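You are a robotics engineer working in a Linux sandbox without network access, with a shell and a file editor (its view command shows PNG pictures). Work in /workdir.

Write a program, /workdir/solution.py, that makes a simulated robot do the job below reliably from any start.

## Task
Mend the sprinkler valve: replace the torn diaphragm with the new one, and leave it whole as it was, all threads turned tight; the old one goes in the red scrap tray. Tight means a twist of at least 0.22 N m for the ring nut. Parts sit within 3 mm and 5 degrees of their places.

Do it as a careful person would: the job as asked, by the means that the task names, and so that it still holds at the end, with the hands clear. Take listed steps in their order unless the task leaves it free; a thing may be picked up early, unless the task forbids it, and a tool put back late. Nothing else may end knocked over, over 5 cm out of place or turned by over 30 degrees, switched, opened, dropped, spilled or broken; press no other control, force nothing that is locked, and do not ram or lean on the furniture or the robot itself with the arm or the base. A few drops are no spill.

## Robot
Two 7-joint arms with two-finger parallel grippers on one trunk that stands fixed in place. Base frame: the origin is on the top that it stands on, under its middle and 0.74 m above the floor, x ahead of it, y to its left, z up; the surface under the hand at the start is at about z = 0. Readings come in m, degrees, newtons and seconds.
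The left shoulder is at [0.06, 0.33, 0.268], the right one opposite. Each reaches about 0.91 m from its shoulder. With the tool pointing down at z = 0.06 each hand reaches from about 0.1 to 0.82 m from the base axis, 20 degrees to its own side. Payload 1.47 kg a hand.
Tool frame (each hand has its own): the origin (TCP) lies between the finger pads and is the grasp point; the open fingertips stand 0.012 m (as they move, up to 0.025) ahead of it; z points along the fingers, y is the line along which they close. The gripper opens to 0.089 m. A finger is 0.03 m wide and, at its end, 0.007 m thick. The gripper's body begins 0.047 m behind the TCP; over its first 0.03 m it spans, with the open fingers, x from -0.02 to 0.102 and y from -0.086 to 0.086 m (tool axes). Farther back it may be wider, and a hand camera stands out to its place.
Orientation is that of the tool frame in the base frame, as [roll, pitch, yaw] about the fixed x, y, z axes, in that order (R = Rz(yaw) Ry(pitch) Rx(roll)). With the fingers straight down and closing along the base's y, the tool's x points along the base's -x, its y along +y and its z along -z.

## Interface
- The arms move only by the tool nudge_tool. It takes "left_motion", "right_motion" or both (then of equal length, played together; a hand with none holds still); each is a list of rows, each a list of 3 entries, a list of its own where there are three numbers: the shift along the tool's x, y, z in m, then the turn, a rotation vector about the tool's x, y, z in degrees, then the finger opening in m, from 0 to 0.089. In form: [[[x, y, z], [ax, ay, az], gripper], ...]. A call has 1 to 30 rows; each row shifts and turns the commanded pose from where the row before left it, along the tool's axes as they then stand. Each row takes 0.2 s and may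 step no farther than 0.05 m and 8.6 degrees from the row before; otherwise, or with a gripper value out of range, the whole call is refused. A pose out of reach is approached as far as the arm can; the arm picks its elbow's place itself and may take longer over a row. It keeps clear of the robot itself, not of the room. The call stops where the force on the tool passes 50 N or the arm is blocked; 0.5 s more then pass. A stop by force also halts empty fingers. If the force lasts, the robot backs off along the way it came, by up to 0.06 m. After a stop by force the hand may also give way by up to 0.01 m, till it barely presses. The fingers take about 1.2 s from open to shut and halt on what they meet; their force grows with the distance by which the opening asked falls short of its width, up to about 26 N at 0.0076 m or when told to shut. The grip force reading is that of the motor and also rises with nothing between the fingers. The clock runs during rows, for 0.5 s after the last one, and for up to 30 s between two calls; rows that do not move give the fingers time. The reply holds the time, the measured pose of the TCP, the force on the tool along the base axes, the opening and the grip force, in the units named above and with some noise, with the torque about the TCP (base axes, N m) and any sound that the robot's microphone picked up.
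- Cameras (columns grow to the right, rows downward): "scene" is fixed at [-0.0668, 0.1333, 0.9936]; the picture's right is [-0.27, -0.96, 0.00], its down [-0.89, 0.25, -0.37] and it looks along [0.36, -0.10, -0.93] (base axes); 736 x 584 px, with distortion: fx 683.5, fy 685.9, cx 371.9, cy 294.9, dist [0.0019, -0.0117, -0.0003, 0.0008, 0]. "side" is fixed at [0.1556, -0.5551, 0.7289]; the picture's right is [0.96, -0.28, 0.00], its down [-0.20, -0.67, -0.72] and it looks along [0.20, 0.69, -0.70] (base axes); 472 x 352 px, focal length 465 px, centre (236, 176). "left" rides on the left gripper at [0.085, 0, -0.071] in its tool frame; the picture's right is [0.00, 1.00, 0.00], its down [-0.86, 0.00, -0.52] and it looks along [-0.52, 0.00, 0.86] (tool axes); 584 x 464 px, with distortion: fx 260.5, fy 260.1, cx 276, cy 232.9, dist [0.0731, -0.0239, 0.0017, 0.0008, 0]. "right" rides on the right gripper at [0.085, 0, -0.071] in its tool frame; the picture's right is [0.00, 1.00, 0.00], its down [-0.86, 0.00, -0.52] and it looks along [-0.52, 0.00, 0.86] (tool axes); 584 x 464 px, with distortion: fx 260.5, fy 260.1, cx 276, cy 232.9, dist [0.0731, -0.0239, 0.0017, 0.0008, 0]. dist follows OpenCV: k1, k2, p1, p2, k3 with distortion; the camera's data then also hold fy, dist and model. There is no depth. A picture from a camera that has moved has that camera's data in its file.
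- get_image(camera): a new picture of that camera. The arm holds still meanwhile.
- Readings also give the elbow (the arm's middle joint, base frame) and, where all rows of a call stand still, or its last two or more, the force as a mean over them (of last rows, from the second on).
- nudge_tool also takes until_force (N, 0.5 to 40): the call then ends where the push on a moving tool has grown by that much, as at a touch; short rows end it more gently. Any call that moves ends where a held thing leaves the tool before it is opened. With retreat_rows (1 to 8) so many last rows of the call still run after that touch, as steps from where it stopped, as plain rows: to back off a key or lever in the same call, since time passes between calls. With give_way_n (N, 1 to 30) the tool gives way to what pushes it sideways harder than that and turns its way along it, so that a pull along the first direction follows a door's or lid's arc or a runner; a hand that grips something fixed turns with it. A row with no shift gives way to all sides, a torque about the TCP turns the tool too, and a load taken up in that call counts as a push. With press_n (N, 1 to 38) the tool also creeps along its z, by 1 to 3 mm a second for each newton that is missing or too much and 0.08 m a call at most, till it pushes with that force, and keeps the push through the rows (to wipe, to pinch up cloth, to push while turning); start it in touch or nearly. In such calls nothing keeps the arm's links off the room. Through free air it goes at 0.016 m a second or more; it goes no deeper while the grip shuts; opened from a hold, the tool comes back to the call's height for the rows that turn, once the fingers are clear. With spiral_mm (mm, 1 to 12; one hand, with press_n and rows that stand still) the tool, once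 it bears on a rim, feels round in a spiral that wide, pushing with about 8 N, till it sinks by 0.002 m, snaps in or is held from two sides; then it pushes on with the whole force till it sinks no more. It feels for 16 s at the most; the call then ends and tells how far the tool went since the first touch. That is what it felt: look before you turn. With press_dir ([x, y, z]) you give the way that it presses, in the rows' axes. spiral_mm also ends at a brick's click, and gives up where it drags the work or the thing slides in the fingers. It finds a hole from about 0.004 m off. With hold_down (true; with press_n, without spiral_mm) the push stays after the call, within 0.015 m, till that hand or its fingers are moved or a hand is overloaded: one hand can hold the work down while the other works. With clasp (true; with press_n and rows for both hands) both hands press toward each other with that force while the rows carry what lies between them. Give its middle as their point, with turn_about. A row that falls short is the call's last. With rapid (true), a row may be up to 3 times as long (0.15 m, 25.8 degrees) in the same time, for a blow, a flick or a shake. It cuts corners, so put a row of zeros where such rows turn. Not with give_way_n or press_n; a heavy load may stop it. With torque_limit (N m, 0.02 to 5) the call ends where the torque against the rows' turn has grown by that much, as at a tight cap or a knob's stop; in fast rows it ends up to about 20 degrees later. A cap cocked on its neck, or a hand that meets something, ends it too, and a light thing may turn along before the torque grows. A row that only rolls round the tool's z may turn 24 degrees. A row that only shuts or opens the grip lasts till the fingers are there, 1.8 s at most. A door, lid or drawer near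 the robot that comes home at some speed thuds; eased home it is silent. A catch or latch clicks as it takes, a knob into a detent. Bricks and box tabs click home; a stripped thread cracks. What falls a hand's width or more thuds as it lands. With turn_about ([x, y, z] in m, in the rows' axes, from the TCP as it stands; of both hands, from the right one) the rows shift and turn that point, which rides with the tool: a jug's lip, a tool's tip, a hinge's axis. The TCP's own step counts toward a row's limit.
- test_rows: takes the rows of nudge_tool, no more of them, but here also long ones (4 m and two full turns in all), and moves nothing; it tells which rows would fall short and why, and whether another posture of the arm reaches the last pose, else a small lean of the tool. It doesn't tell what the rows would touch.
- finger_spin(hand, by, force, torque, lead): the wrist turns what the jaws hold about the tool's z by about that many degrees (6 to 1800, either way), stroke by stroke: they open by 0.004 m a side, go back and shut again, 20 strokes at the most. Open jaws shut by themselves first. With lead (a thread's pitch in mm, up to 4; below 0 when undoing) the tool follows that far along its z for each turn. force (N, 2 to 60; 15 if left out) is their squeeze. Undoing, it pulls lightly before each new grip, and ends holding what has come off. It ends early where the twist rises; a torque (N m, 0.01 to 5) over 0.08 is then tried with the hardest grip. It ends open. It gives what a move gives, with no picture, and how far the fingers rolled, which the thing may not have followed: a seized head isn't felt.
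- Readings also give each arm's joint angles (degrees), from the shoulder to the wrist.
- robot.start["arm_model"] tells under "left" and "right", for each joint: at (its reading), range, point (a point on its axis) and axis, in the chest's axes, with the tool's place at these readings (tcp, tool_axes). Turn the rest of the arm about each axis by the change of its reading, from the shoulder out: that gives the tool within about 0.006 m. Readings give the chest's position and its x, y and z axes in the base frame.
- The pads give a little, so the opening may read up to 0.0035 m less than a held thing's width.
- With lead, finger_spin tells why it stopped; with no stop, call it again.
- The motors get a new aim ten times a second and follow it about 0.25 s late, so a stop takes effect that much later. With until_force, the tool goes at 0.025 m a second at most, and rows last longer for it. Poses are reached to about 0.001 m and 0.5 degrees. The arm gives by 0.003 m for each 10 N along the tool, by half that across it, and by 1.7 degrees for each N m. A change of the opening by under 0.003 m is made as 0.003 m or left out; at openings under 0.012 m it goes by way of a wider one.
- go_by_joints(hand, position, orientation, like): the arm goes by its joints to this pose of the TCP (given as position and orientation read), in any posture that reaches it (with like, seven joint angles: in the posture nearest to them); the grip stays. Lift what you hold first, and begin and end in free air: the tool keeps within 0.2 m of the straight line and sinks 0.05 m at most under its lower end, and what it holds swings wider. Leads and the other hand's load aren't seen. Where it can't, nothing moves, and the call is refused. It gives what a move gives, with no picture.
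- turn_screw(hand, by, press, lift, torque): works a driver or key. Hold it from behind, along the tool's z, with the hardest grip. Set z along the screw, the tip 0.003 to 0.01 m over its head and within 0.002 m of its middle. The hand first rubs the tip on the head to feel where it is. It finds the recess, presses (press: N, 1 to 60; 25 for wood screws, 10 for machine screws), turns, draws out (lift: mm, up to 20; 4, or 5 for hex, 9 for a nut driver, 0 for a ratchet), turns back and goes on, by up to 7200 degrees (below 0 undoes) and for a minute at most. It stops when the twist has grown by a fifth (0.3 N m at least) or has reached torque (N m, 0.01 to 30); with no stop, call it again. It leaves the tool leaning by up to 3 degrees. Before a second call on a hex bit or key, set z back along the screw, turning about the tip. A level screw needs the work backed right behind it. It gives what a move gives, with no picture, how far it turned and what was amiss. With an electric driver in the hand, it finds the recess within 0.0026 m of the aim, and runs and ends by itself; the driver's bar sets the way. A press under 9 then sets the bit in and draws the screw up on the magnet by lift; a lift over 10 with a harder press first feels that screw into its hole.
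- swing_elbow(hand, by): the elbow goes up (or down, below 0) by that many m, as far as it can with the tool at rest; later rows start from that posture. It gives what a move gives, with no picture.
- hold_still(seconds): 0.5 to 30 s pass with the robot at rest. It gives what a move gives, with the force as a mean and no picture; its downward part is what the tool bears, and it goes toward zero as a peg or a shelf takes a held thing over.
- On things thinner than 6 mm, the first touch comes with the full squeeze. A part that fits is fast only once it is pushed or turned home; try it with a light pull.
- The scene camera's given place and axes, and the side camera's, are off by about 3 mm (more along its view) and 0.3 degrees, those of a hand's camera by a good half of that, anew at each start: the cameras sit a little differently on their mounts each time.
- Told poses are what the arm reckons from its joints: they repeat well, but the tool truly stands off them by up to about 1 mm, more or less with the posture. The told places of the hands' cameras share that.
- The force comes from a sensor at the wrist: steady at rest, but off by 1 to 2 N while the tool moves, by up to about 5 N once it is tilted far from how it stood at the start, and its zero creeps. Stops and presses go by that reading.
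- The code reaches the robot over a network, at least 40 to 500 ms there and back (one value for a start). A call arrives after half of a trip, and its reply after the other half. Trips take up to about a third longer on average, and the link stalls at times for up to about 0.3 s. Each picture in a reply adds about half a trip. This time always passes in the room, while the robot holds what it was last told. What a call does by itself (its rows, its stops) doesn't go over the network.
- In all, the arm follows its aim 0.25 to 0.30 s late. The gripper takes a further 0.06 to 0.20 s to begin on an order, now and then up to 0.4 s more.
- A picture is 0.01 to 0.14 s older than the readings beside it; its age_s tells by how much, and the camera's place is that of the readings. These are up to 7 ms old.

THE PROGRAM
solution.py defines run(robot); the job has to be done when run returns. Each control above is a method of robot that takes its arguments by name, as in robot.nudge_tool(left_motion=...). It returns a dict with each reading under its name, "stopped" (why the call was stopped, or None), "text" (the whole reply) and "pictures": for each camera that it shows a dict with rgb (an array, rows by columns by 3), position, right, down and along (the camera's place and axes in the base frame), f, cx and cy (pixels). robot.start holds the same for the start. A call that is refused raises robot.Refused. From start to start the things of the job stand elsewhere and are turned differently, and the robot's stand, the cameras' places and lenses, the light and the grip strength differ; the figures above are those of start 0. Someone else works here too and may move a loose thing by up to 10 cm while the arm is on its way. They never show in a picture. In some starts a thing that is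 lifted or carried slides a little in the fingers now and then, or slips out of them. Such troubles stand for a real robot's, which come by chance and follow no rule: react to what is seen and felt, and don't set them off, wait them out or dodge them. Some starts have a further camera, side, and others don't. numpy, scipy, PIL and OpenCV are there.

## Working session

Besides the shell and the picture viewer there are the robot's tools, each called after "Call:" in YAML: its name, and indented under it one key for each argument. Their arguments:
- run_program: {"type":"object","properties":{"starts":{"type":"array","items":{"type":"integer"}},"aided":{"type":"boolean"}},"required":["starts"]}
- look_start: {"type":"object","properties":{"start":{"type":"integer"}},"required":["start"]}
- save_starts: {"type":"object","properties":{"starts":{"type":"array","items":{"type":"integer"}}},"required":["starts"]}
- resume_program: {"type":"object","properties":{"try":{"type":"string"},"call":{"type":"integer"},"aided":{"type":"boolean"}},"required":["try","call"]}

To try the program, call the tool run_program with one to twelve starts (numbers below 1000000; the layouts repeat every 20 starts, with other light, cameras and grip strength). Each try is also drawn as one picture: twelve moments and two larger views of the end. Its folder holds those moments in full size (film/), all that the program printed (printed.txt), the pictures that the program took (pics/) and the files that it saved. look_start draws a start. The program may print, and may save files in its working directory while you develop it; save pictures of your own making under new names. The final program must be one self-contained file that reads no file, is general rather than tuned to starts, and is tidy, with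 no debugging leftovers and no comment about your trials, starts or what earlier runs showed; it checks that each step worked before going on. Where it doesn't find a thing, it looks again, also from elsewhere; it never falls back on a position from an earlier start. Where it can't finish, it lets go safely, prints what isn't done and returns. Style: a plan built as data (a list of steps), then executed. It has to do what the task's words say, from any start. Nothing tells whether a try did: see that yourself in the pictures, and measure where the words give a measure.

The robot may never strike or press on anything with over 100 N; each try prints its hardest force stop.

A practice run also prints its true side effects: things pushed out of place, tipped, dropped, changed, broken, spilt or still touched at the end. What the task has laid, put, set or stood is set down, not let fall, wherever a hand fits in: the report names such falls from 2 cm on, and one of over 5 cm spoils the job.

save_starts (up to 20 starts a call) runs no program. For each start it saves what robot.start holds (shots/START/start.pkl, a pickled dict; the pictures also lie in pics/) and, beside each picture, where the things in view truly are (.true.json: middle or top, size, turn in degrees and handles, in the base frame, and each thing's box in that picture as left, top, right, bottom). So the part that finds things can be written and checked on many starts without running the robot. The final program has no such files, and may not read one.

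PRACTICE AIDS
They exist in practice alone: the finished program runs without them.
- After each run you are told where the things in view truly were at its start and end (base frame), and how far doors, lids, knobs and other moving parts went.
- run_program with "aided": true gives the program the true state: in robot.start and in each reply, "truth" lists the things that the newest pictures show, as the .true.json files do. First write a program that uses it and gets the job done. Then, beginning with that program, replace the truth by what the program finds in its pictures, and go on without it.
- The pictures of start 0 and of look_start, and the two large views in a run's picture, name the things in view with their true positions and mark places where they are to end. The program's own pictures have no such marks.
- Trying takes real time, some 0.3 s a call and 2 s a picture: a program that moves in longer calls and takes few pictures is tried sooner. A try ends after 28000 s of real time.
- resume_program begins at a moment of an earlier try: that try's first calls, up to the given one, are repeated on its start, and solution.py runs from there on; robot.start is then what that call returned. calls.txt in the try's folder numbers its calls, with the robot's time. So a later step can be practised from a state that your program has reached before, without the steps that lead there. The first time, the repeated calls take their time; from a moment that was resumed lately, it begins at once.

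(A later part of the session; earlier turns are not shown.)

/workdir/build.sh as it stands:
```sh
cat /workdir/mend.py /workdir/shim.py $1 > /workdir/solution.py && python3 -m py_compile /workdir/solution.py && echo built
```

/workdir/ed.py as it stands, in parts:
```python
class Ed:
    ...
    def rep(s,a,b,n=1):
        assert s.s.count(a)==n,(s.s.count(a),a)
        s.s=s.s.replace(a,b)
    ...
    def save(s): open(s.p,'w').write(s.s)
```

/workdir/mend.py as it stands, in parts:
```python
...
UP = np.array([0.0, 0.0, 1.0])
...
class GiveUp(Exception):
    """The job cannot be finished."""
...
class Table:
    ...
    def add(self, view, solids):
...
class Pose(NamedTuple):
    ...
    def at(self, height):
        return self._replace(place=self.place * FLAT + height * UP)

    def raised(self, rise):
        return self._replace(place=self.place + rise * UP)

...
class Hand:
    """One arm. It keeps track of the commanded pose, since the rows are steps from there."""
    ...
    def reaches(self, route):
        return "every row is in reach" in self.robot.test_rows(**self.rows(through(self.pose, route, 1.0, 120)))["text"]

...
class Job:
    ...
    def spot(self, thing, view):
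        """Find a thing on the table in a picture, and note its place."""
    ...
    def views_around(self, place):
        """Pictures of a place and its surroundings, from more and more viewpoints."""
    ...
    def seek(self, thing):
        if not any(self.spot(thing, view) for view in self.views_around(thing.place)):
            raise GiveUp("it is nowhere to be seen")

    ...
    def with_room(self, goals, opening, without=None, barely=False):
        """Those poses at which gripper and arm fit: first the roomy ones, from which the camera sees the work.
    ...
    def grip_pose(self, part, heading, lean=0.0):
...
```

```bash
cd /workdir; head -100 runs/034_start112/trace.txt | cut -c1-260; echo ...; grep ' test ' runs/034_start112/trace.txt | sed 's/#[0-9]* //' | sed 's/[0-9.]\+/N/g' | sort | uniq -c | sort -rn | head; tail -30 runs/034_start112/trace.txt | cut -c1-300
```

```text
STEP ('survey', None) call 0 t 0
    search green [('0.66', [0.233, 0.228, 0.0], [0.0, 0.0, 1.0])]
    spot ('valve', True, [0.2332, 0.2277, 0.0])
    search red [('0.97', [0.295, -0.042, 0.0], [0.0, 0.0, 1.0]), ('0.97', [0.295, -0.042, 0.0], [0.0, 0.0, 1.0]), ('0.97', [0.295, -0.042, 0.0], [0.0, 0.0, 1.0])]
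    spot ('tray', True, [0.2948, -0.0422, 0.0])
    search blue [('0.99', [0.33, 0.162, 0.0], [0.0, 0.0, 1.0])]
    spot ('new diaphragm', True, [0.3303, 0.1619, 0.0])
      #1 t4 l 8r  p[0.2791, 0.4994, 0.4001] w0.0887 F[0.1, 0.0, 0.0] Tz0.00 j4,7 [121, 83]  
      #2 t8 r 17r  p[0.2821, -0.501, 0.3999] w0.0887 F[0.1, -0.2, 0.1] Tz0.03 j4,7 [120, -72]  
      #3 pic scene []
STEP ('centre_on_valve', None) call 3 t 7.9
      #4 test right hand would fall short: row 3, 4, 5 (row 3: the arm would meet the other arm; short by 0.214 m and 0.0 degrees; another posture of the arm reaches the last pose)
      #7 t15 r 30r  p[0.2436, 0.0489, 0.0812] w0.0799 F[0.0, -0.3, -0.1] Tz0.00 j4,7 [138, -36]  
      #8 t18 r 13r  p[0.2315, 0.2269, 0.1834] w0.0799 F[0.2, 0.0, -0.1] Tz0.01 j4,7 [93, -38]  
    approach ('right', [0.2332, 0.2277, 0.0983], 118, 45, 0.0)
      #9 pic right []
    fit Q0.81 [0.2306, 0.2182, 0.0] shift [-2.6, -9.5, 0.0]
      #11 t25 r 28r  p[0.2311, 0.2271, 0.1835] w0.0799 F[0.1, -0.1, -0.1] Tz0.01 j4,7 [93, 133]  
    approach ('right', [0.2332, 0.2277, 0.0983], -62, -135, 0.0)
      #12 pic right []
    fit Q0.78 [0.2288, 0.2227, 0.0] shift [-4.4, -5.1, 0.0]
      #13 t27 r 7r {'torque_limit': 1.0} p[0.2286, 0.2201, 0.1838] w0.0799 F[0.2, 0.0, -0.2] Tz0.02 j4,7 [95, 46]  
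      #14 t32 r 22r {'until_force': 6} p[0.2286, 0.2202, 0.0971] w0.0799 F[0.1, 0.1, -0.3] Tz0.01 j4,7 [100, 47]  
      #15 t34 r 1r  p[0.2289, 0.2201, 0.0976] w0.0589 F[0.6, -2.6, 0.8] Tz0.04 j4,7 [101, 47]  
      #16 t35 r 1r  p[0.2286, 0.2204, 0.0976] w0.0752 F[0.1, 0.0, -0.1] Tz0.01 j4,7 [101, 47]  
      #17 t37 r 6r {'torque_limit': 1.0} p[0.2287, 0.2206, 0.0976] w0.0752 F[0.1, -0.1, -0.2] Tz0.01 j4,7 [101, 131]  
      #18 t38 r 1r {'until_force': 6} p[0.2287, 0.2206, 0.0975] w0.0752 F[0.1, -0.1, -0.2] Tz0.00 j4,7 [101, 131]  
      #19 t40 r 1r  p[0.2294, 0.2208, 0.0988] w0.0589 F[2.2, 1.5, 1.3] Tz0.04 j4,7 [101, 131]  
      #20 t41 r 1r  p[0.2292, 0.2203, 0.0982] w0.0749 F[0.2, 0.1, 0.1] Tz0.01 j4,7 [101, 131]  
    centre_on_valve ('right', [0.2296, 0.2205, 0.0], 'cam', [2.4, 0.2, 0.0], [-62.0, 118.0])
STEP ('unscrew', 'ring nut') call 20 t 40.8
      #21 t42 r 2r {'torque_limit': 1.0} p[0.2292, 0.2204, 0.0983] w0.0749 F[0.1, 0.1, 0.0] Tz0.00 j4,7 [101, 131]  
      #22 t44 r 1r  p[0.2296, 0.2206, 0.0986] w0.0589 F[0.0, 0.1, 0.2] Tz0.00 j4,7 [101, 131]  
      #23 t49 r 23r {'torque_limit': 1.5} p[0.23, 0.2203, 0.0999] w0.0589 F[0.6, 0.3, -2.9] Tz0.00 j4,7 [100, -37]  
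      #24 t51 r 5r {'until_force': 6} p[0.23, 0.2203, 0.0999] w0.0589 F[0.3, -0.7, -1.3] Tz0.04 j4,7 [100, -37] stopped in row 5 (right hand): the force on the tool changed by as much as  
      #25 t52 r 1r {'until_force': 20} p[0.23, 0.2203, 0.0999] w0.0589 F[0.3, -0.3, -0.8] Tz0.04 j4,7 [100, -37]  
      #26 t53 r 1r  p[0.23, 0.2203, 0.0999] w0.0749 F[0.2, 0.1, -0.3] Tz0.00 j4,7 [100, -37]  
      #27 t55 r 10r {'torque_limit': 1.0} p[0.2296, 0.2205, 0.1] w0.0749 F[0.0, 0.1, -0.2] Tz0.01 j4,7 [100, 132]  
      #28 t58 r 1r  p[0.2299, 0.2207, 0.1001] w0.0589 F[0.0, 0.0, 0.2] Tz0.00 j4,7 [100, 132]  
      #29 t63 r 23r {'torque_limit': 1.5} p[0.2296, 0.2203, 0.1017] w0.0589 F[0.1, 0.4, -2.7] Tz0.00 j4,7 [101, -36]  
      #30 t64 r 5r {'until_force': 6} p[0.2296, 0.2203, 0.1017] w0.0589 F[0.0, -0.6, -1.2] Tz0.05 j4,7 [101, -36] stopped in row 5 (right hand): the force on the tool changed by as much as  
      #31 t65 r 1r {'until_force': 20} p[0.2296, 0.2203, 0.1017] w0.0589 F[0.0, -0.2, -0.6] Tz0.05 j4,7 [101, -36]  
      #32 t66 r 1r  p[0.2296, 0.2204, 0.1017] w0.0749 F[-0.1, 0.3, -0.1] Tz0.02 j4,7 [101, -36]  
      #33 t69 r 10r {'torque_limit': 1.0} p[0.2292, 0.22, 0.1015] w0.0749 F[0.2, 0.1, -0.2] Tz0.01 j4,7 [101, 132]  
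      #34 t71 r 1r  p[0.2297, 0.2204, 0.102] w0.0589 F[-0.1, -1.0, 2.4] Tz0.05 j4,7 [101, 132]  
      #35 t76 r 23r {'torque_limit': 1.5} p[0.2299, 0.2206, 0.1034] w0.0589 F[0.3, -0.1, 0.2] Tz-0.02 j4,7 [100, -36]  
      #36 t78 r 5r {'until_force': 6} p[0.2299, 0.2206, 0.1034] w0.0589 F[0.2, -0.1, -0.5] Tz0.02 j4,7 [100, -36] stopped in row 5 (right hand): the force on the tool changed by as much as  
      #37 t78 r 1r {'until_force': 20} p[0.2299, 0.2207, 0.1033] w0.0589 F[-0.1, -1.3, 2.1] Tz0.02 j4,7 [100, -36]  
      #38 t80 r 1r  p[0.2295, 0.2201, 0.1024] w0.0752 F[0.0, 0.1, -0.2] Tz0.01 j4,7 [100, -36]  
      #39 t82 r 10r {'torque_limit': 1.0} p[0.23, 0.2204, 0.1031] w0.0749 F[0.3, 0.0, -0.1] Tz0.01 j4,7 [100, 133]  
      #40 t84 r 1r  p[0.2297, 0.2207, 0.103] w0.0589 F[0.3, 0.0, 0.1] Tz-0.01 j4,7 [100, 133]  
      #41 t90 r 23r {'torque_limit': 1.5} p[0.2297, 0.2203, 0.1044] w0.0589 F[0.7, 1.0, -2.3] Tz-0.02 j4,7 [100, -35]  
      #42 t91 r 5r {'until_force': 6} p[0.2297, 0.2203, 0.1044] w0.0589 F[0.3, -0.2, -1.1] Tz0.01 j4,7 [100, -35] stopped in row 5 (right hand): the force on the tool changed by as much as  
      #43 t92 r 1r {'until_force': 20} p[0.2297, 0.2203, 0.1044] w0.0589 F[0.3, -0.2, -0.6] Tz0.01 j4,7 [100, -35]  
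      #44 t93 r 1r  p[0.2297, 0.2203, 0.1043] w0.0749 F[0.2, 0.0, -0.3] Tz0.00 j4,7 [100, -35]  
      #45 t96 r 10r {'torque_limit': 1.0} p[0.2297, 0.2202, 0.1042] w0.0749 F[0.0, -0.1, -0.1] Tz0.02 j4,7 [100, 133]  
      #46 t98 r 1r  p[0.2296, 0.2206, 0.1048] w0.0589 F[0.2, 0.0, 0.1] Tz0.00 j4,7 [100, 133]  
      #47 t103 r 23r {'torque_limit': 1.5} p[0.2296, 0.2207, 0.1076] w0.0589 F[0.2, 0.0, -0.5] Tz0.01 j4,7 [100, -36]  
      #48 t105 r 5r {'until_force': 6} p[0.2298, 0.2205, 0.1105] w0.0589 F[0.2, 0.2, -0.2] Tz0.01 j4,7 [100, -36]  
      #49 t106 r 6r {'until_force': 6} p[0.2297, 0.2204, 0.1232] w0.0589 F[0.2, 0.1, -0.5] Tz0.01 j4,7 [99, -36]  
STEP ('set_aside', 'ring nut') call 49 t 106.5
      #50 test right hand would fall short: row 1 (row 1: the arm would meet the other arm; short by 0.03 m and 0.0 degrees; another posture of the arm reaches the last pose)
      #51 test right hand would fall short: row 1 (row 1: the arm would meet the other arm; short by 0.03 m and 0.0 degrees; another posture of the arm reaches the last pose)
      #52 test right hand would fall short: row 1, 2 (row 1: the arm would meet the other arm; short by 0.03 m and 0.0 degrees; another posture of the arm reaches the last pose)
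      #53 test right hand would fall short: row 1, 2 (row 1: the arm would meet the other arm; short by 0.03 m and 0.0 degrees; another posture of the arm reaches the last pose)
      #54 test right hand would fall short: row 1 (row 1: the arm would meet the other arm; short by 0.03 m and 0.0 degrees; another posture of the arm reaches the last pose)
      #55 test right hand would fall short: row 1 (row 1: the arm would meet the other arm; short by 0.03 m and 0.0 degrees; another posture of the arm reaches the last pose)
      #56 test right hand would fall short: row 1, 2, 3 (row 1: the arm would meet the other arm; short by 0.03 m and 0.0 degrees; another posture of the arm reaches the last pose)
      #57 test right hand would fall short: row 1, 2 (row 1: the arm would meet the other arm; short by 0.03 m and 0.0 degrees; another posture of the arm reaches the last pose)
      #58 test right hand would fall short: row 1 (row 1: the arm would meet the other arm; short by 0.03 m and 0.0 degrees; another posture of the arm reaches the last pose)
      #59 test right hand would fall short: row 1 (row 1: the arm would meet the other arm; short by 0.03 m and 0.0 degrees; another posture of the arm reaches the last pose)
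      #60 test right hand would fall short: row 1 (row 1: the arm would meet the other arm; short by 0.03 m and 0.0 degrees; another posture of the arm reaches the last pose)
      #61 test right hand would fall short: row 1, 2 (row 1: the arm would meet the other arm; short by 0.03 m and 0.0 degrees; another posture of the arm reaches the last pose)
      #62 test right hand would fall short: row 1, 2, 3, 4, 5, 6, 7, 8, 9, 10, 11, 12, 13, 14, 15, 16, 17, 18, 19, 20 (row 1: the arm would meet the other arm; short by 0.03 m and 0.0 d
      #63 test right hand would fall short: row 1, 2, 3, 4, 5, 6, 7, 8, 9, 10, 11, 12, 13, 14, 15, 16, 17, 18, 19, 20 (row 1: the arm would meet the other arm; short by 0.03 m and 0.0 d
      #64 test right hand would fall short: row 1, 2, 3, 4, 5, 6, 7, 8, 9, 10, 11, 12, 13, 14, 15, 16, 17 (row 1: the arm would meet the other arm; short by 0.03 m and 0.0 degrees; anot
      #65 test right hand would fall short: row 1, 2, 5, 6, 7, 8, 9, 10, 11, 12, 13 (row 1: the arm would meet the other arm; short by 0.03 m and 0.0 degrees; another posture of the arm
      #66 test right hand would fall short: row 1, 2, 3, 4, 5, 6, 7, 8, 9, 10, 11, 12, 13, 14, 15, 16, 17, 18, 19, 20 (row 1: the arm would meet the other arm; short by 0.03 m and 0.0 d
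      #67 test right hand would fall short: row 1, 2, 3, 4, 5, 6, 7, 8, 9, 10, 11, 12, 13, 14, 15, 16, 17, 18, 19, 20 (row 1: the arm would meet the other arm; short by 0.03 m and 0.0 d
      #68 test right hand would fall short: row 1, 2, 3, 4, 5, 6, 7, 8, 9, 10, 11, 12, 13, 14, 15, 16, 17 (row 1: the arm would meet the other arm; short by 0.03 m and 0.0 degrees; anot
      #69 test right hand would fall short: row 1, 2, 3, 4, 5, 6, 7, 8, 9, 10, 11, 12, 13 (row 1: the arm would meet the other arm; short by 0.03 m and 0.0 degrees; another posture of t
      #70 test right hand would fall short: row 1, 2, 3, 4, 5, 6, 7, 8, 9, 10, 11, 12, 13, 14, 15, 16, 17, 18, 19, 20 (row 1: the arm would meet the other arm; short by 0.03 m and 0.0 d
      #71 test right hand would fall short: row 1, 2, 3, 4, 5, 6, 7, 8, 9, 10, 11, 12, 13, 14, 15, 16, 17 (row 1: the arm would meet the other arm; short by 0.03 m and 0.0 degrees; anot
      #72 test right hand would fall short: row 1, 2, 3, 4, 5, 6, 7, 8, 9, 10, 11, 12, 13, 14, 15, 16, 17, 18, 19, 20 (row 1: the arm would meet the other arm; short by 0.03 m and 0.0 d
      #73 test right hand would fall short: row 1 (row 1: the arm would meet the other arm; short by 0.03 m and 0.0 degrees; another posture of the arm reaches the last pose)
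      #74 test right hand would fall short: row 1, 2, 3, 4, 5, 6, 7, 8, 9, 10, 11, 12, 13, 14, 15, 16 (row 1: the arm would meet the other arm; short by 0.03 m and 0.0 degrees; another 
      #75 test right hand would fall short: row 1, 2, 3, 4, 5, 6, 7, 8, 9, 10, 11, 12, 13, 14, 15, 16 (row 1: the arm would meet the other arm; short by 0.03 m and 0.0 degrees; another 
      #76 test right hand would fall short: row 1, 2, 3, 4, 5, 6, 7, 8, 9, 10, 11, 12, 13 (row 1: the arm would meet the other arm; short by 0.03 m and 0.0 degrees; another posture of t
      #77 test right hand would fall short: row 1, 2, 3, 4, 5, 6, 7, 8, 9, 10, 11, 12, 13, 14 (row 1: the arm would meet the other arm; short by 0.03 m and 0.0 degrees; another posture 
      #78 test right hand would fall short: row 1, 2, 3, 4, 5, 6, 7, 8, 9, 10, 11 (row 1: the arm would meet the other arm; short by 0.03 m and 0.0 degrees; another posture of the arm r
      #79 test right hand would fall short: row 1, 2, 3, 4 (row 1: the arm would meet the other arm; short by 0.03 m and 0.0 degrees; another posture of the arm reaches the last pose)
      #80 test right hand would fall short: row 1, 2, 3, 4 (row 1: the arm would meet the other arm; short by 0.03 m and 0.0 degrees; another posture of the arm reaches the last pose)
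      #81 test right hand would fall short: row 1 (row 1: the arm would meet the other arm; short by 0.03 m and 0.0 degrees; another posture of the arm reaches the last pose)
      #82 test right hand would fall short: row 1, 2, 3, 4, 5, 6, 7, 8, 9, 10, 11, 12 (row 1: the arm would meet the other arm; short by 0.03 m and 0.0 degrees; another posture of the a
      #83 test right hand would fall short: row 1, 2, 3, 4 (row 1: the arm would meet the other arm; short by 0.03 m and 0.0 degrees; another posture of the arm reaches the last pose)
      #84 test right hand would fall short: row 1, 2, 3, 4 (row 1: the arm would meet the other arm; short by 0.03 m and 0.0 degrees; another posture of the arm reaches the last pose)
      #85 test right hand would fall short: row 1 (row 1: the arm would meet the other arm; short by 0.03 m and 0.0 degrees; another posture of the arm reaches the last pose)
      #86 test right hand would fall short: row 1, 2 (row 1: the arm would meet the other arm; short by 0.03 m and 0.0 degrees; another posture of the arm reaches the last pose)
      #87 test right hand would fall short: row 1 (row 1: the arm would meet the other arm; short by 0.03 m and 0.0 degrees; another posture of the arm reaches the last pose)
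      #88 test right hand would fall short: row 1 (row 1: the arm would meet the other arm; short by 0.03 m and 0.0 degrees; another posture of the arm reaches the last pose)
...
   1704       test right hand would fall short: row N (row N: the arm would meet the other arm; short by N m and N degrees; another posture of the arm reaches the last pose)
    668       test right hand would fall short: row N, N (row N: the arm would meet the other arm; short by N m and N degrees; another posture of the arm reaches the last pose)
    229       test right hand would fall short: row N, N, N (row N: the arm would meet the other arm; short by N m and N degrees; another posture of the arm reaches the last pose)
    106       test right hand would fall short: row N, N, N, N (row N: the arm would meet the other arm; short by N m and N degrees; another posture of the arm reaches the last pose)
     44       test right hand would fall short: row N, N, N, N, N (row N: the arm would meet the other arm; short by N m and N degrees; another posture of the arm reaches the last pose
     26       test right hand would fall short: row N, N, N, N, N, N (row N: the arm would meet the other arm; short by N m and N degrees; another posture of the arm reaches the last p
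     18       test right hand would fall short: row N, N, N, N, N, N, N, N, N, N, N, N, N, N, N, N, N, N, N, N (row N: the arm would meet the other arm; short by N m and N d
     18       test right hand would fall short: row N, N, N, N, N, N, N, N, N, N, N, N, N, N, N, N, N, N (row N: the arm would meet the other arm; short by N m and N degrees; 
     18       test right hand would fall short: row N, N, N, N, N, N, N, N, N, N, N, N, N, N, N (row N: the arm would meet the other arm; short by N m and N degrees; another post
     18       test right hand would fall short: row N, N, N, N, N, N, N, N, N, N, N, N (row N: the arm would meet the other arm; short by N m and N degrees; another posture of the a
      #2992 test right hand would fall short: row 1, 2 (row 1: the arm would meet the other arm; short by 0.03 m and 0.0 degrees; another posture of the arm reaches the last pose)
      #2993 test right hand would fall short: row 1 (row 1: the arm would meet the other arm; short by 0.03 m and 0.0 degrees; another posture of the arm reaches the last pose)
      #2994 test right hand would fall short: row 1 (row 1: the arm would meet the other arm; short by 0.03 m and 0.0 degrees; another posture of the arm reaches the last pose)
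      #2995 test right hand would fall short: row 1 (row 1: the arm would meet the other arm; short by 0.03 m and 0.0 degrees; another posture of the arm reaches the last pose)
      #2996 test right hand would fall short: row 1 (row 1: the arm would meet the other arm; short by 0.03 m and 0.0 degrees; another posture of the arm reaches the last pose)
      #2997 test right hand would fall short: row 1, 2, 3, 4, 5 (row 1: the arm would meet the other arm; short by 0.03 m and 0.0 degrees; another posture of the arm reaches the last pose
      #2998 test right hand would fall short: row 1 (row 1: the arm would meet the other arm; short by 0.03 m and 0.0 degrees; another posture of the arm reaches the last pose)
      #2999 test right hand would fall short: row 1 (row 1: the arm would meet the other arm; short by 0.03 m and 0.0 degrees; another posture of the arm reaches the last pose)
      #3000 test right hand would fall short: row 1 (row 1: the arm would meet the other arm; short by 0.03 m and 0.0 degrees; another posture of the arm reaches the last pose)
      #3001 test right hand would fall short: row 1 (row 1: the arm would meet the other arm; short by 0.03 m and 0.0 degrees; another posture of the arm reaches the last pose)
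    approach None
STEP ('clear_hand',) call 3001 t 106.5
      #3002 t313 r 30r {'until_force': 4} p[0.2298, 0.2205, 0.1064] w0.0589 F[0.8, 0.1, 0.0] Tz0.00 j4,7 [100, -35] stopped in row 6 (right hand): the force on the tool changed by as much as  
      #3003 t315 r 30r {'until_force': 4} p[0.2298, 0.2205, 0.1064] w0.0589 F[0.8, 0.1, -0.1] Tz0.00 j4,7 [100, -35] stopped in row 3 (right hand): the force on the tool changed by as much as  
    lower ('gap 76.4', 'xy err', [0.2, 0.0], 'foot', [-0.0, -0.0, 26.3])
      #3004 t316 r 1r  p[0.2298, 0.2205, 0.1063] w0.0749 F[0.6, -0.1, -0.6] Tz0.00 j4,7 [100, -35]  
      #3005 t317 r 1r  p[0.2298, 0.2205, 0.1063] w0.0749 F[0.6, -0.2, -0.5] Tz0.00 j4,7 [100, -35]  
      #3006 t318 r 1r  p[0.2298, 0.2205, 0.1063] w0.0887 F[0.5, -0.2, -0.5] Tz0.00 j4,7 [100, -35]  
      #3007 t319 r 6r  p[0.2291, 0.2206, 0.1534] w0.0887 F[0.4, 0.0, -0.3] Tz0.00 j4,7 [97, -36]  
clear hand: the arm did not get where it was sent; trying again
      #3008 t321 r 30r {'until_force': 6} p[0.23, 0.2215, 0.1601] w0.0887 F[0.4, -0.2, -0.6] Tz0.00 j4,7 [96, -2]  
clear hand: the arm did not get where it was sent; trying again
      #3009 t322 r 30r {'until_force': 6} p[0.2299, 0.2215, 0.1598] w0.0887 F[0.5, -0.2, -0.6] Tz0.00 j4,7 [96, -2]  
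clear hand: the arm did not get where it was sent; trying again
      #3010 t323 r 24r {'until_force': 6} p[0.23, 0.2214, 0.1598] w0.0887 F[0.4, -0.2, -0.5] Tz0.00 j4,7 [96, -2]  
clear hand: the arm did not get where it was sent; trying again
      #3011 t326 r 13r {'until_force': 6} p[0.2325, 0.2269, 0.1834] w0.0887 F[0.6, -0.1, -0.4] Tz0.00 j4,7 [93, -36]  
      #3012 t328 r 4r  p[0.2321, 0.2274, 0.2998] w0.0887 F[0.3, -0.4, -0.5] Tz0.02 j4,7 [77, -38]  
Stopped at 'set aside ring nut': there is no free spot for it.
Not done: set aside ring nut, set aside bonnet, set aside spring, scrap torn diaphragm, insert new diaphragm, insert spring, insert bonnet, screw on ring nut, withdraw.
```

```bash
cd /workdir; cp mend.py old_mend_033.py; cat ed.py; cat > e30.py <<'EOF'
from ed import Ed
e = Ed()
e.rep('''    def centre_on_valve(self):
        """Look at the valve from two sides, feel its axis by gripping the nut, and calibrate the camera on it."""
        hand, nut = self.hand, self.nut
        outward = hand.outward(nut.place)
        for low, high in ((-112, 112), (-135, 45), (-45, 135), (-70, 70), (-135, -15), (15, 135)):
            sweep = [self.grip_pose(nut, outward + twist) for twist in np.linspace(low, high, 16)]
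            if (len(self.with_room([pose.raised(0.02) for pose in sweep], 0.089, nut)) == len(sweep)
                    and hand.reaches([sweep[-1].at(hand.place[2]), sweep[-1], sweep[0]])):
                break
        else:
            raise GiveUp("there is no room to turn the nut")
        self.stroke = first, last = outward + low, outward + high
''', '''    def longest_stroke(self):
        """The headings between which the hand can turn over the valve, and rise from it with some turn to spare."""
        hand, nut = self.hand, self.nut
        for twists in STROKES:
            first, last = hand.outward(nut.place) + np.array(twists)
            sweep = [self.grip_pose(nut, heading).raised(0.02) for heading in np.linspace(first, last, 16)]
            start, end = self.grip_pose(nut, last + 15), self.grip_pose(nut, first - 15)
            if (len(self.with_room(sweep, 0.089, nut)) == len(sweep)
                    and hand.reaches([start.at(hand.place[2]), start, end, end.raised(0.12)])):
                return first, last
        raise GiveUp("there is no room to turn the nut")

    def centre_on_valve(self):
        """Look at the valve from two sides, feel its axis by gripping the nut, and calibrate the camera on it."""
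        hand, nut = self.hand, self.nut
        self.stroke = first, last = self.longest_stroke()
''')
e.rep('''TRAY_FLOOR = 0.004
''', '''TRAY_FLOOR = 0.004
STROKES = [(-112, 112), (-135, 45), (-45, 135), (-125, 25), (-25, 125), (-70, 70), (-125, -15), (15, 125)]
''')
e.rep('''    def seek(self, thing):
        if not any(self.spot(thing, view) for view in self.views_around(thing.place)):
            raise GiveUp("it is nowhere to be seen")
''', '''    def seek(self, thing):
        """Look for a thing on the table. A part that is not there is felt for in its seat, unless that was done."""
        if any(self.spot(thing, view) for view in self.views_around(thing.place)):
            return
        if not thing.grips or any(np.linalg.norm(miss - self.valve.place) < 0.005 for miss in thing.misses):
            raise GiveUp("it is nowhere to be seen")
        self.expect_in_seat(thing)

    def expect_in_seat(self, part):
        part.place, part.axes = self.valve.place + part.seat * UP, np.eye(3)
        part.seated, part.fallen, part.lost = True, True, False
''')
e.rep('''        elif isinstance(trouble, Slipped) and np.linalg.norm(trouble.part.place - self.valve.place) < 0.02:
            part = trouble.part     # it may have dropped into its seat, so it is felt for there first
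            part.place, part.seated, part.lost = self.valve.place + part.seat * UP, True, False
''', '''        elif isinstance(trouble, Slipped) and np.linalg.norm(trouble.part.place - self.valve.place) < 0.05:
            self.expect_in_seat(trouble.part)       # so near the valve, it is felt for there first
''')
e.save()
EOF
python3 e30.py; diff old_mend_033.py mend.py | head -80; cat inject.py
```

```text
class Ed:
    def __init__(s,p='mend.py'): s.p=p; s.s=open(p).read()
    def rep(s,a,b,n=1):
        assert s.s.count(a)==n,(s.s.count(a),a)
        s.s=s.s.replace(a,b)
    def span(s,a,b,new):
        assert s.s.count(a)==1,(s.s.count(a),a)
        i=s.s.index(a); j=s.s.index(b,i); s.s=s.s[:i]+new+s.s[j:]
    def save(s): open(s.p,'w').write(s.s)
40a41
> STROKES = [(-112, 112), (-135, 45), (-45, 135), (-125, 25), (-25, 125), (-70, 70), (-125, -15), (15, 125)]
728c729,732
<         if not any(self.spot(thing, view) for view in self.views_around(thing.place)):
---
>         """Look for a thing on the table. A part that is not there is felt for in its seat, unless that was done."""
>         if any(self.spot(thing, view) for view in self.views_around(thing.place)):
>             return
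>         if not thing.grips or any(np.linalg.norm(miss - self.valve.place) < 0.005 for miss in thing.misses):
729a734,738
>         self.expect_in_seat(thing)
> 
>     def expect_in_seat(self, part):
>         part.place, part.axes = self.valve.place + part.seat * UP, np.eye(3)
>         part.seated, part.fallen, part.lost = True, True, False
1027a1037,1048
>     def longest_stroke(self):
>         """The headings between which the hand can turn over the valve, and rise from it with some turn to spare."""
>         hand, nut = self.hand, self.nut
>         for twists in STROKES:
>             first, last = hand.outward(nut.place) + np.array(twists)
>             sweep = [self.grip_pose(nut, heading).raised(0.02) for heading in np.linspace(first, last, 16)]
>             start, end = self.grip_pose(nut, last + 15), self.grip_pose(nut, first - 15)
>             if (len(self.with_room(sweep, 0.089, nut)) == len(sweep)
>                     and hand.reaches([start.at(hand.place[2]), start, end, end.raised(0.12)])):
>                 return first, last
>         raise GiveUp("there is no room to turn the nut")
> 
1031,1039c1052
<         outward = hand.outward(nut.place)
<         for low, high in ((-112, 112), (-135, 45), (-45, 135), (-70, 70), (-135, -15), (15, 135)):
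<             sweep = [self.grip_pose(nut, outward + twist) for twist in np.linspace(low, high, 16)]
<             if (len(self.with_room([pose.raised(0.02) for pose in sweep], 0.089, nut)) == len(sweep)
<                     and hand.reaches([sweep[-1].at(hand.place[2]), sweep[-1], sweep[0]])):
<                 break
<         else:
<             raise GiveUp("there is no room to turn the nut")
<         self.stroke = first, last = outward + low, outward + high
---
>         self.stroke = first, last = self.longest_stroke()
1221,1223c1234,1235
<         elif isinstance(trouble, Slipped) and np.linalg.norm(trouble.part.place - self.valve.place) < 0.02:
<             part = trouble.part     # it may have dropped into its seat, so it is felt for there first
<             part.place, part.seated, part.lost = self.valve.place + part.seat * UP, True, False
---
>         elif isinstance(trouble, Slipped) and np.linalg.norm(trouble.part.place - self.valve.place) < 0.05:
>             self.expect_in_seat(trouble.part)       # so near the valve, it is felt for there first


# ---- practice only: let parts go in mid-carry to exercise the recovery code
import random
_P_DROP = 0.4
_state = dict(n=0, done=set(), step=None, rng=None)
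_travel, _do0 = Hand.travel, Job.do
def _do(self, *a):
    _state['step'] = a
    return _do0(self, *a)
Job.do = _do
class _Dropper:
    def __init__(s, robot, hand, frac): s.robot, s.hand, s.frac, s.Refused = robot, hand, frac, robot.Refused
    def __getattr__(s, name): return getattr(s.robot, name)
    def nudge_tool(s, **k):
        key = s.hand.name + '_motion'; rows = [list(r) for r in k[key]]
        n = max(1, int(s.frac * len(rows))); rows = rows[:n + 1]
        rows[-1][2] = min(0.089, s.hand.width + 0.008)
        s.robot.nudge_tool(**{key: rows})
        s.robot.hold_still(seconds=0.5)
        r = dict(s.robot.nudge_tool(**{key: [[[0, 0, 0], [0, 0, 0], 0.0]]})); r['stopped'] = 'test drop'
        print('DROP', _state['step'], 'at', r[s.hand.name + '_position'])
        return r
def _travel2(self, route):
    if _state['rng'] is None: _state['rng'] = random.Random(str(self.robot.start['left_position']))
    if self.load and _state['step'] not in _state['done']:
        _state['done'].add(_state['step'])
        if _state['rng'].random() < _P_DROP:
            real = self.robot; self.robot = _Dropper(real, self, _state['rng'].random())
            try: return _travel(self, route)
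            finally: self.robot = real
    return _travel(self, route)
Hand.travel = _travel2
```

```bash
cd /workdir; cat > inject3.py <<'EOF'


# ---- practice only: let a part fall back into its seat, noticed only some way farther on
import random
_state = dict(done=set(), step=None, rng=None)
_travel, _do0 = Hand.travel, Job.do
def _do(self, *a):
    _state['step'] = a
    return _do0(self, *a)
Job.do = _do
class _Dropper:
    def __init__(s, robot, hand, far): s.robot, s.hand, s.far, s.Refused = robot, hand, far, robot.Refused
    def __getattr__(s, name): return getattr(s.robot, name)
    def nudge_tool(s, **k):
        key = s.hand.name + '_motion'; rows = [list(r) for r in k[key]]
        w = min(0.089, s.hand.width + 0.008)
        s.robot.nudge_tool(**{key: [[[0, 0, 0], [0, 0, 0], w]]})
        out, run = [], np.zeros(3)
        for r in rows:
            out.append([r[0], r[1], w]); run += r[0]
            if np.linalg.norm(run[:2]) > s.far: break
        s.robot.nudge_tool(**{key: out})
        r = dict(s.robot.nudge_tool(**{key: [[[0, 0, 0], [0, 0, 0], 0.0]]})); r['stopped'] = 'test drop'
        print('DROP', _state['step'], 'at', r[s.hand.name + '_position'])
        return r
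def _travel2(self, route):
    if _state['rng'] is None: _state['rng'] = random.Random(str(self.robot.start['left_position']))
    if self.load and _state['step'] not in _state['done'] and _state['step'][0] in ('set_aside', 'scrap'):
        _state['done'].add(_state['step'])
        if _state['rng'].random() < 0.6:
            real = self.robot; self.robot = _Dropper(real, self, _state['rng'].choice([0.03, 0.07]))
            try: return _travel(self, route)
            finally: self.robot = real
    return _travel(self, route)
Hand.travel = _travel2
EOF
sh build.sh inject3.py
```

```text
built
```

Call:
run_program:
  starts: [112,116,110,105]
  aided: true

```text
start 112: the program ran to its end; ended at 525 s after 313 calls; force stops 0; side effects: none; picture: runs/035_start112/film.png
truly, at the start (base frame, m): new diaphragm middle [0.327, 0.154, 0.014], turned -153.0 degrees; valve bonnet middle [0.23, 0.22, 0.107], turned -90.0 degrees; ring nut middle [0.23, 0.22, 0.082], turned -90.0 degrees; red scrap tray top [0.29, -0.05, 0.004], turned -90.0 degrees; leaflet middle [0.513, 0.301, 0.133], turned -86.0 degrees; red scrap tray middle [0.29, -0.05, 0.013], turned -90.0 degrees
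truly, at the end (base frame, m): new diaphragm middle [0.23, 0.22, 0.084], turned -158.0 degrees; valve bonnet middle [0.231, 0.22, 0.107], turned -142.0 degrees; ring nut middle [0.23, 0.22, 0.082], turned -142.0 degrees; torn diaphragm middle [0.29, -0.049, 0.018], turned -95.0 degrees; red scrap tray top [0.29, -0.05, 0.004], turned -90.0 degrees; leaflet middle [0.513, 0.301, 0.133], turned -86.0 degrees; red scrap tray middle [0.29, -0.05, 0.013], turned -90.0 degrees
DROP ('set_aside', 'bonnet') at [0.1876, 0.1561, 0.1366]
DROP ('set_aside', 'bonnet') at [0.1876, 0.1561, 0.1366]
set aside bonnet: it slipped out of the fingers; trying again
DROP ('set_aside', 'spring') at [0.2666, 0.2205, 0.1393]
DROP ('set_aside', 'spring') at [0.2665, 0.2203, 0.1398]
set aside spring: it slipped out of the fingers; trying again
DROP ('scrap', 'torn diaphragm') at [0.2662, 0.2202, 0.1406]
DROP ('scrap', 'torn diaphragm') at [0.2662, 0.2202, 0.1405]
scrap torn diaphragm: it slipped out of the fingers; trying again
insert new diaphragm: it is not where it was; trying again
insert bonnet: it has to be taken anew, straight and by the main hand; trying again
insert bonnet: it has to be taken anew, straight and by the main hand; trying again
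The valve is mended and tight, and the torn diaphragm is in the scrap tray.

start 116: the program ran to its end; ended at 544 s after 283 calls; force stops 0; side effects: none; picture: runs/035_start116/film.png
truly, at the start (base frame, m): new diaphragm middle [0.128, -0.024, 0.014], turned 162.0 degrees; valve bonnet middle [0.33, 0.12, 0.107], turned -90.0 degrees; ring nut middle [0.33, 0.12, 0.082], turned -90.0 degrees; red scrap tray top [0.279, -0.174, 0.004], turned 150.0 degrees; leaflet middle [0.575, 0.032, 0.133], turned -93.0 degrees; red scrap tray middle [0.279, -0.174, 0.013], turned 150.0 degrees
truly, at the end (base frame, m): valve bonnet middle [0.33, 0.12, 0.107], turned -142.0 degrees; ring nut middle [0.33, 0.12, 0.082], turned 81.0 degrees; torn diaphragm middle [0.28, -0.174, 0.018], turned -86.0 degrees; red scrap tray top [0.279, -0.174, 0.004], turned 150.0 degrees; leaflet middle [0.575, 0.032, 0.133], turned -93.0 degrees; red scrap tray middle [0.279, -0.174, 0.013], turned 150.0 degrees
DROP ('set_aside', 'bonnet') at [0.2578, 0.12, 0.1331]
DROP ('set_aside', 'bonnet') at [0.2578, 0.12, 0.133]
set aside bonnet: it slipped out of the fingers; trying again
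set aside bonnet: no hand can get at it; trying again
DROP ('set_aside', 'spring') at [0.2938, 0.1204, 0.1383]
DROP ('set_aside', 'spring') at [0.2938, 0.1204, 0.1383]
set aside spring: it slipped out of the fingers; trying again
insert new diaphragm: it is not where it was; trying again
insert bonnet: it has to be taken anew, straight and by the main hand; trying again
insert bonnet: it has to be taken anew, straight and by the main hand; trying again
The valve is mended and tight, and the torn diaphragm is in the scrap tray.

start 110: the program ran to its end; ended at 464 s after 199 calls; force stops 0; side effects: none; picture: runs/035_start110/film.png
truly, at the start (base frame, m): new diaphragm middle [0.089, -0.048, 0.014], turned 15.0 degrees; valve bonnet middle [0.23, 0.17, 0.107], turned -90.0 degrees; ring nut middle [0.23, 0.17, 0.082], turned -90.0 degrees; red scrap tray top [0.202, -0.103, 0.004], turned 90.0 degrees; leaflet middle [0.453, 0.2, 0.133], turned -76.0 degrees; red scrap tray middle [0.202, -0.103, 0.013], turned 90.0 degrees
truly, at the end (base frame, m): new diaphragm middle [0.089, -0.048, 0.014], turned 15.0 degrees; valve bonnet middle [0.23, 0.17, 0.107], turned -90.0 degrees; ring nut middle [0.23, 0.17, 0.089], turned -51.0 degrees; red scrap tray top [0.202, -0.103, 0.004], turned 90.0 degrees
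DROP ('set_aside', 'ring nut') at [0.2663, 0.1697, 0.1812]
DROP ('set_aside', 'ring nut') at [0.2663, 0.1697, 0.1812]
set aside ring nut: it slipped out of the fingers; trying again
set aside ring nut: the fingers did not get hold of it; trying again
set aside ring nut: no hand can get at it; trying again
set aside ring nut: no hand can get at it; trying again
set aside ring nut: no hand can get at it; trying again
set aside ring nut: no hand can get at it; trying again
set aside ring nut: no hand can get at it; trying again
set aside ring nut: no hand can get at it; trying again
set aside ring nut: no hand can get at it; trying again
set aside ring nut: no hand can get at it; trying again
set aside ring nut: no hand can get at it; trying again
set aside ring nut: no hand can get at it; trying again
set aside ring nut: the fingers did not get hold of it; trying again
set aside ring nut: no hand can get at it; trying again
set aside ring nut: no hand can get at it; trying again
set aside ring nut: no hand can get at it; trying again
Stopped at 'set aside ring nut': no hand can get at it.
Not done: set aside ring nut, set aside bonnet, set aside spring, scrap torn diaphragm, insert new diaphragm, insert spring, insert bonnet, screw on r

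start 105: the program ran to its end; ended at 396 s after 151 calls; force stops 0; side effects: none; picture: runs/035_start105/film.png
truly, at the start (base frame, m): new diaphragm middle [0.184, -0.094, 0.014], turned 170.0 degrees; valve bonnet middle [0.38, 0.12, 0.107], turned -90.0 degrees; ring nut middle [0.38, 0.12, 0.082], turned -90.0 degrees; red scrap tray top [0.4, -0.074, 0.004], turned 8.0 degrees; red scrap tray middle [0.4, -0.074, 0.013], turned 8.0 degrees; leaflet middle [0.604, 0.171, 0.133], turned -85.0 degrees
truly, at the end (base frame, m): new diaphragm middle [0.184, -0.094, 0.014], turned 170.0 degrees; valve bonnet middle [0.38, 0.12, 0.107], turned -90.0 degrees; ring nut middle [0.38, 0.12, 0.089], turned -49.0 degrees; red scrap tray top [0.4, -0.074, 0.004], turned 8.0 degrees
DROP ('set_aside', 'ring nut') at [0.3159, 0.0849, 0.1281]
DROP ('set_aside', 'ring nut') at [0.3151, 0.0857, 0.1281]
set aside ring nut: it slipped out of the fingers; trying again
set aside ring nut: no hand can get at it; trying again
set aside ring nut: no hand can get at it; trying again
set aside ring nut: no hand can get at it; trying again
set aside ring nut: no hand can get at it; trying again
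set aside ring nut: no hand can get at it; trying again
set aside ring nut: no hand can get at it; trying again
set aside ring nut: no hand can get at it; trying again
set aside ring nut: no hand can get at it; trying again
set aside ring nut: no hand can get at it; trying again
set aside ring nut: no hand can get at it; trying again
set aside ring nut: no hand can get at it; trying again
set aside ring nut: no hand can get at it; trying again
set aside ring nut: no hand can get at it; trying again
set aside ring nut: no hand can get at it; trying again
set aside ring nut: no hand can get at it; trying again
Stopped at 'set aside ring nut': no hand can get at it.
Not done: set aside ring nut, set aside bonnet, set aside spring, scrap torn diaphragm, insert new diaphragm, insert spring, insert bonnet, screw on r
```

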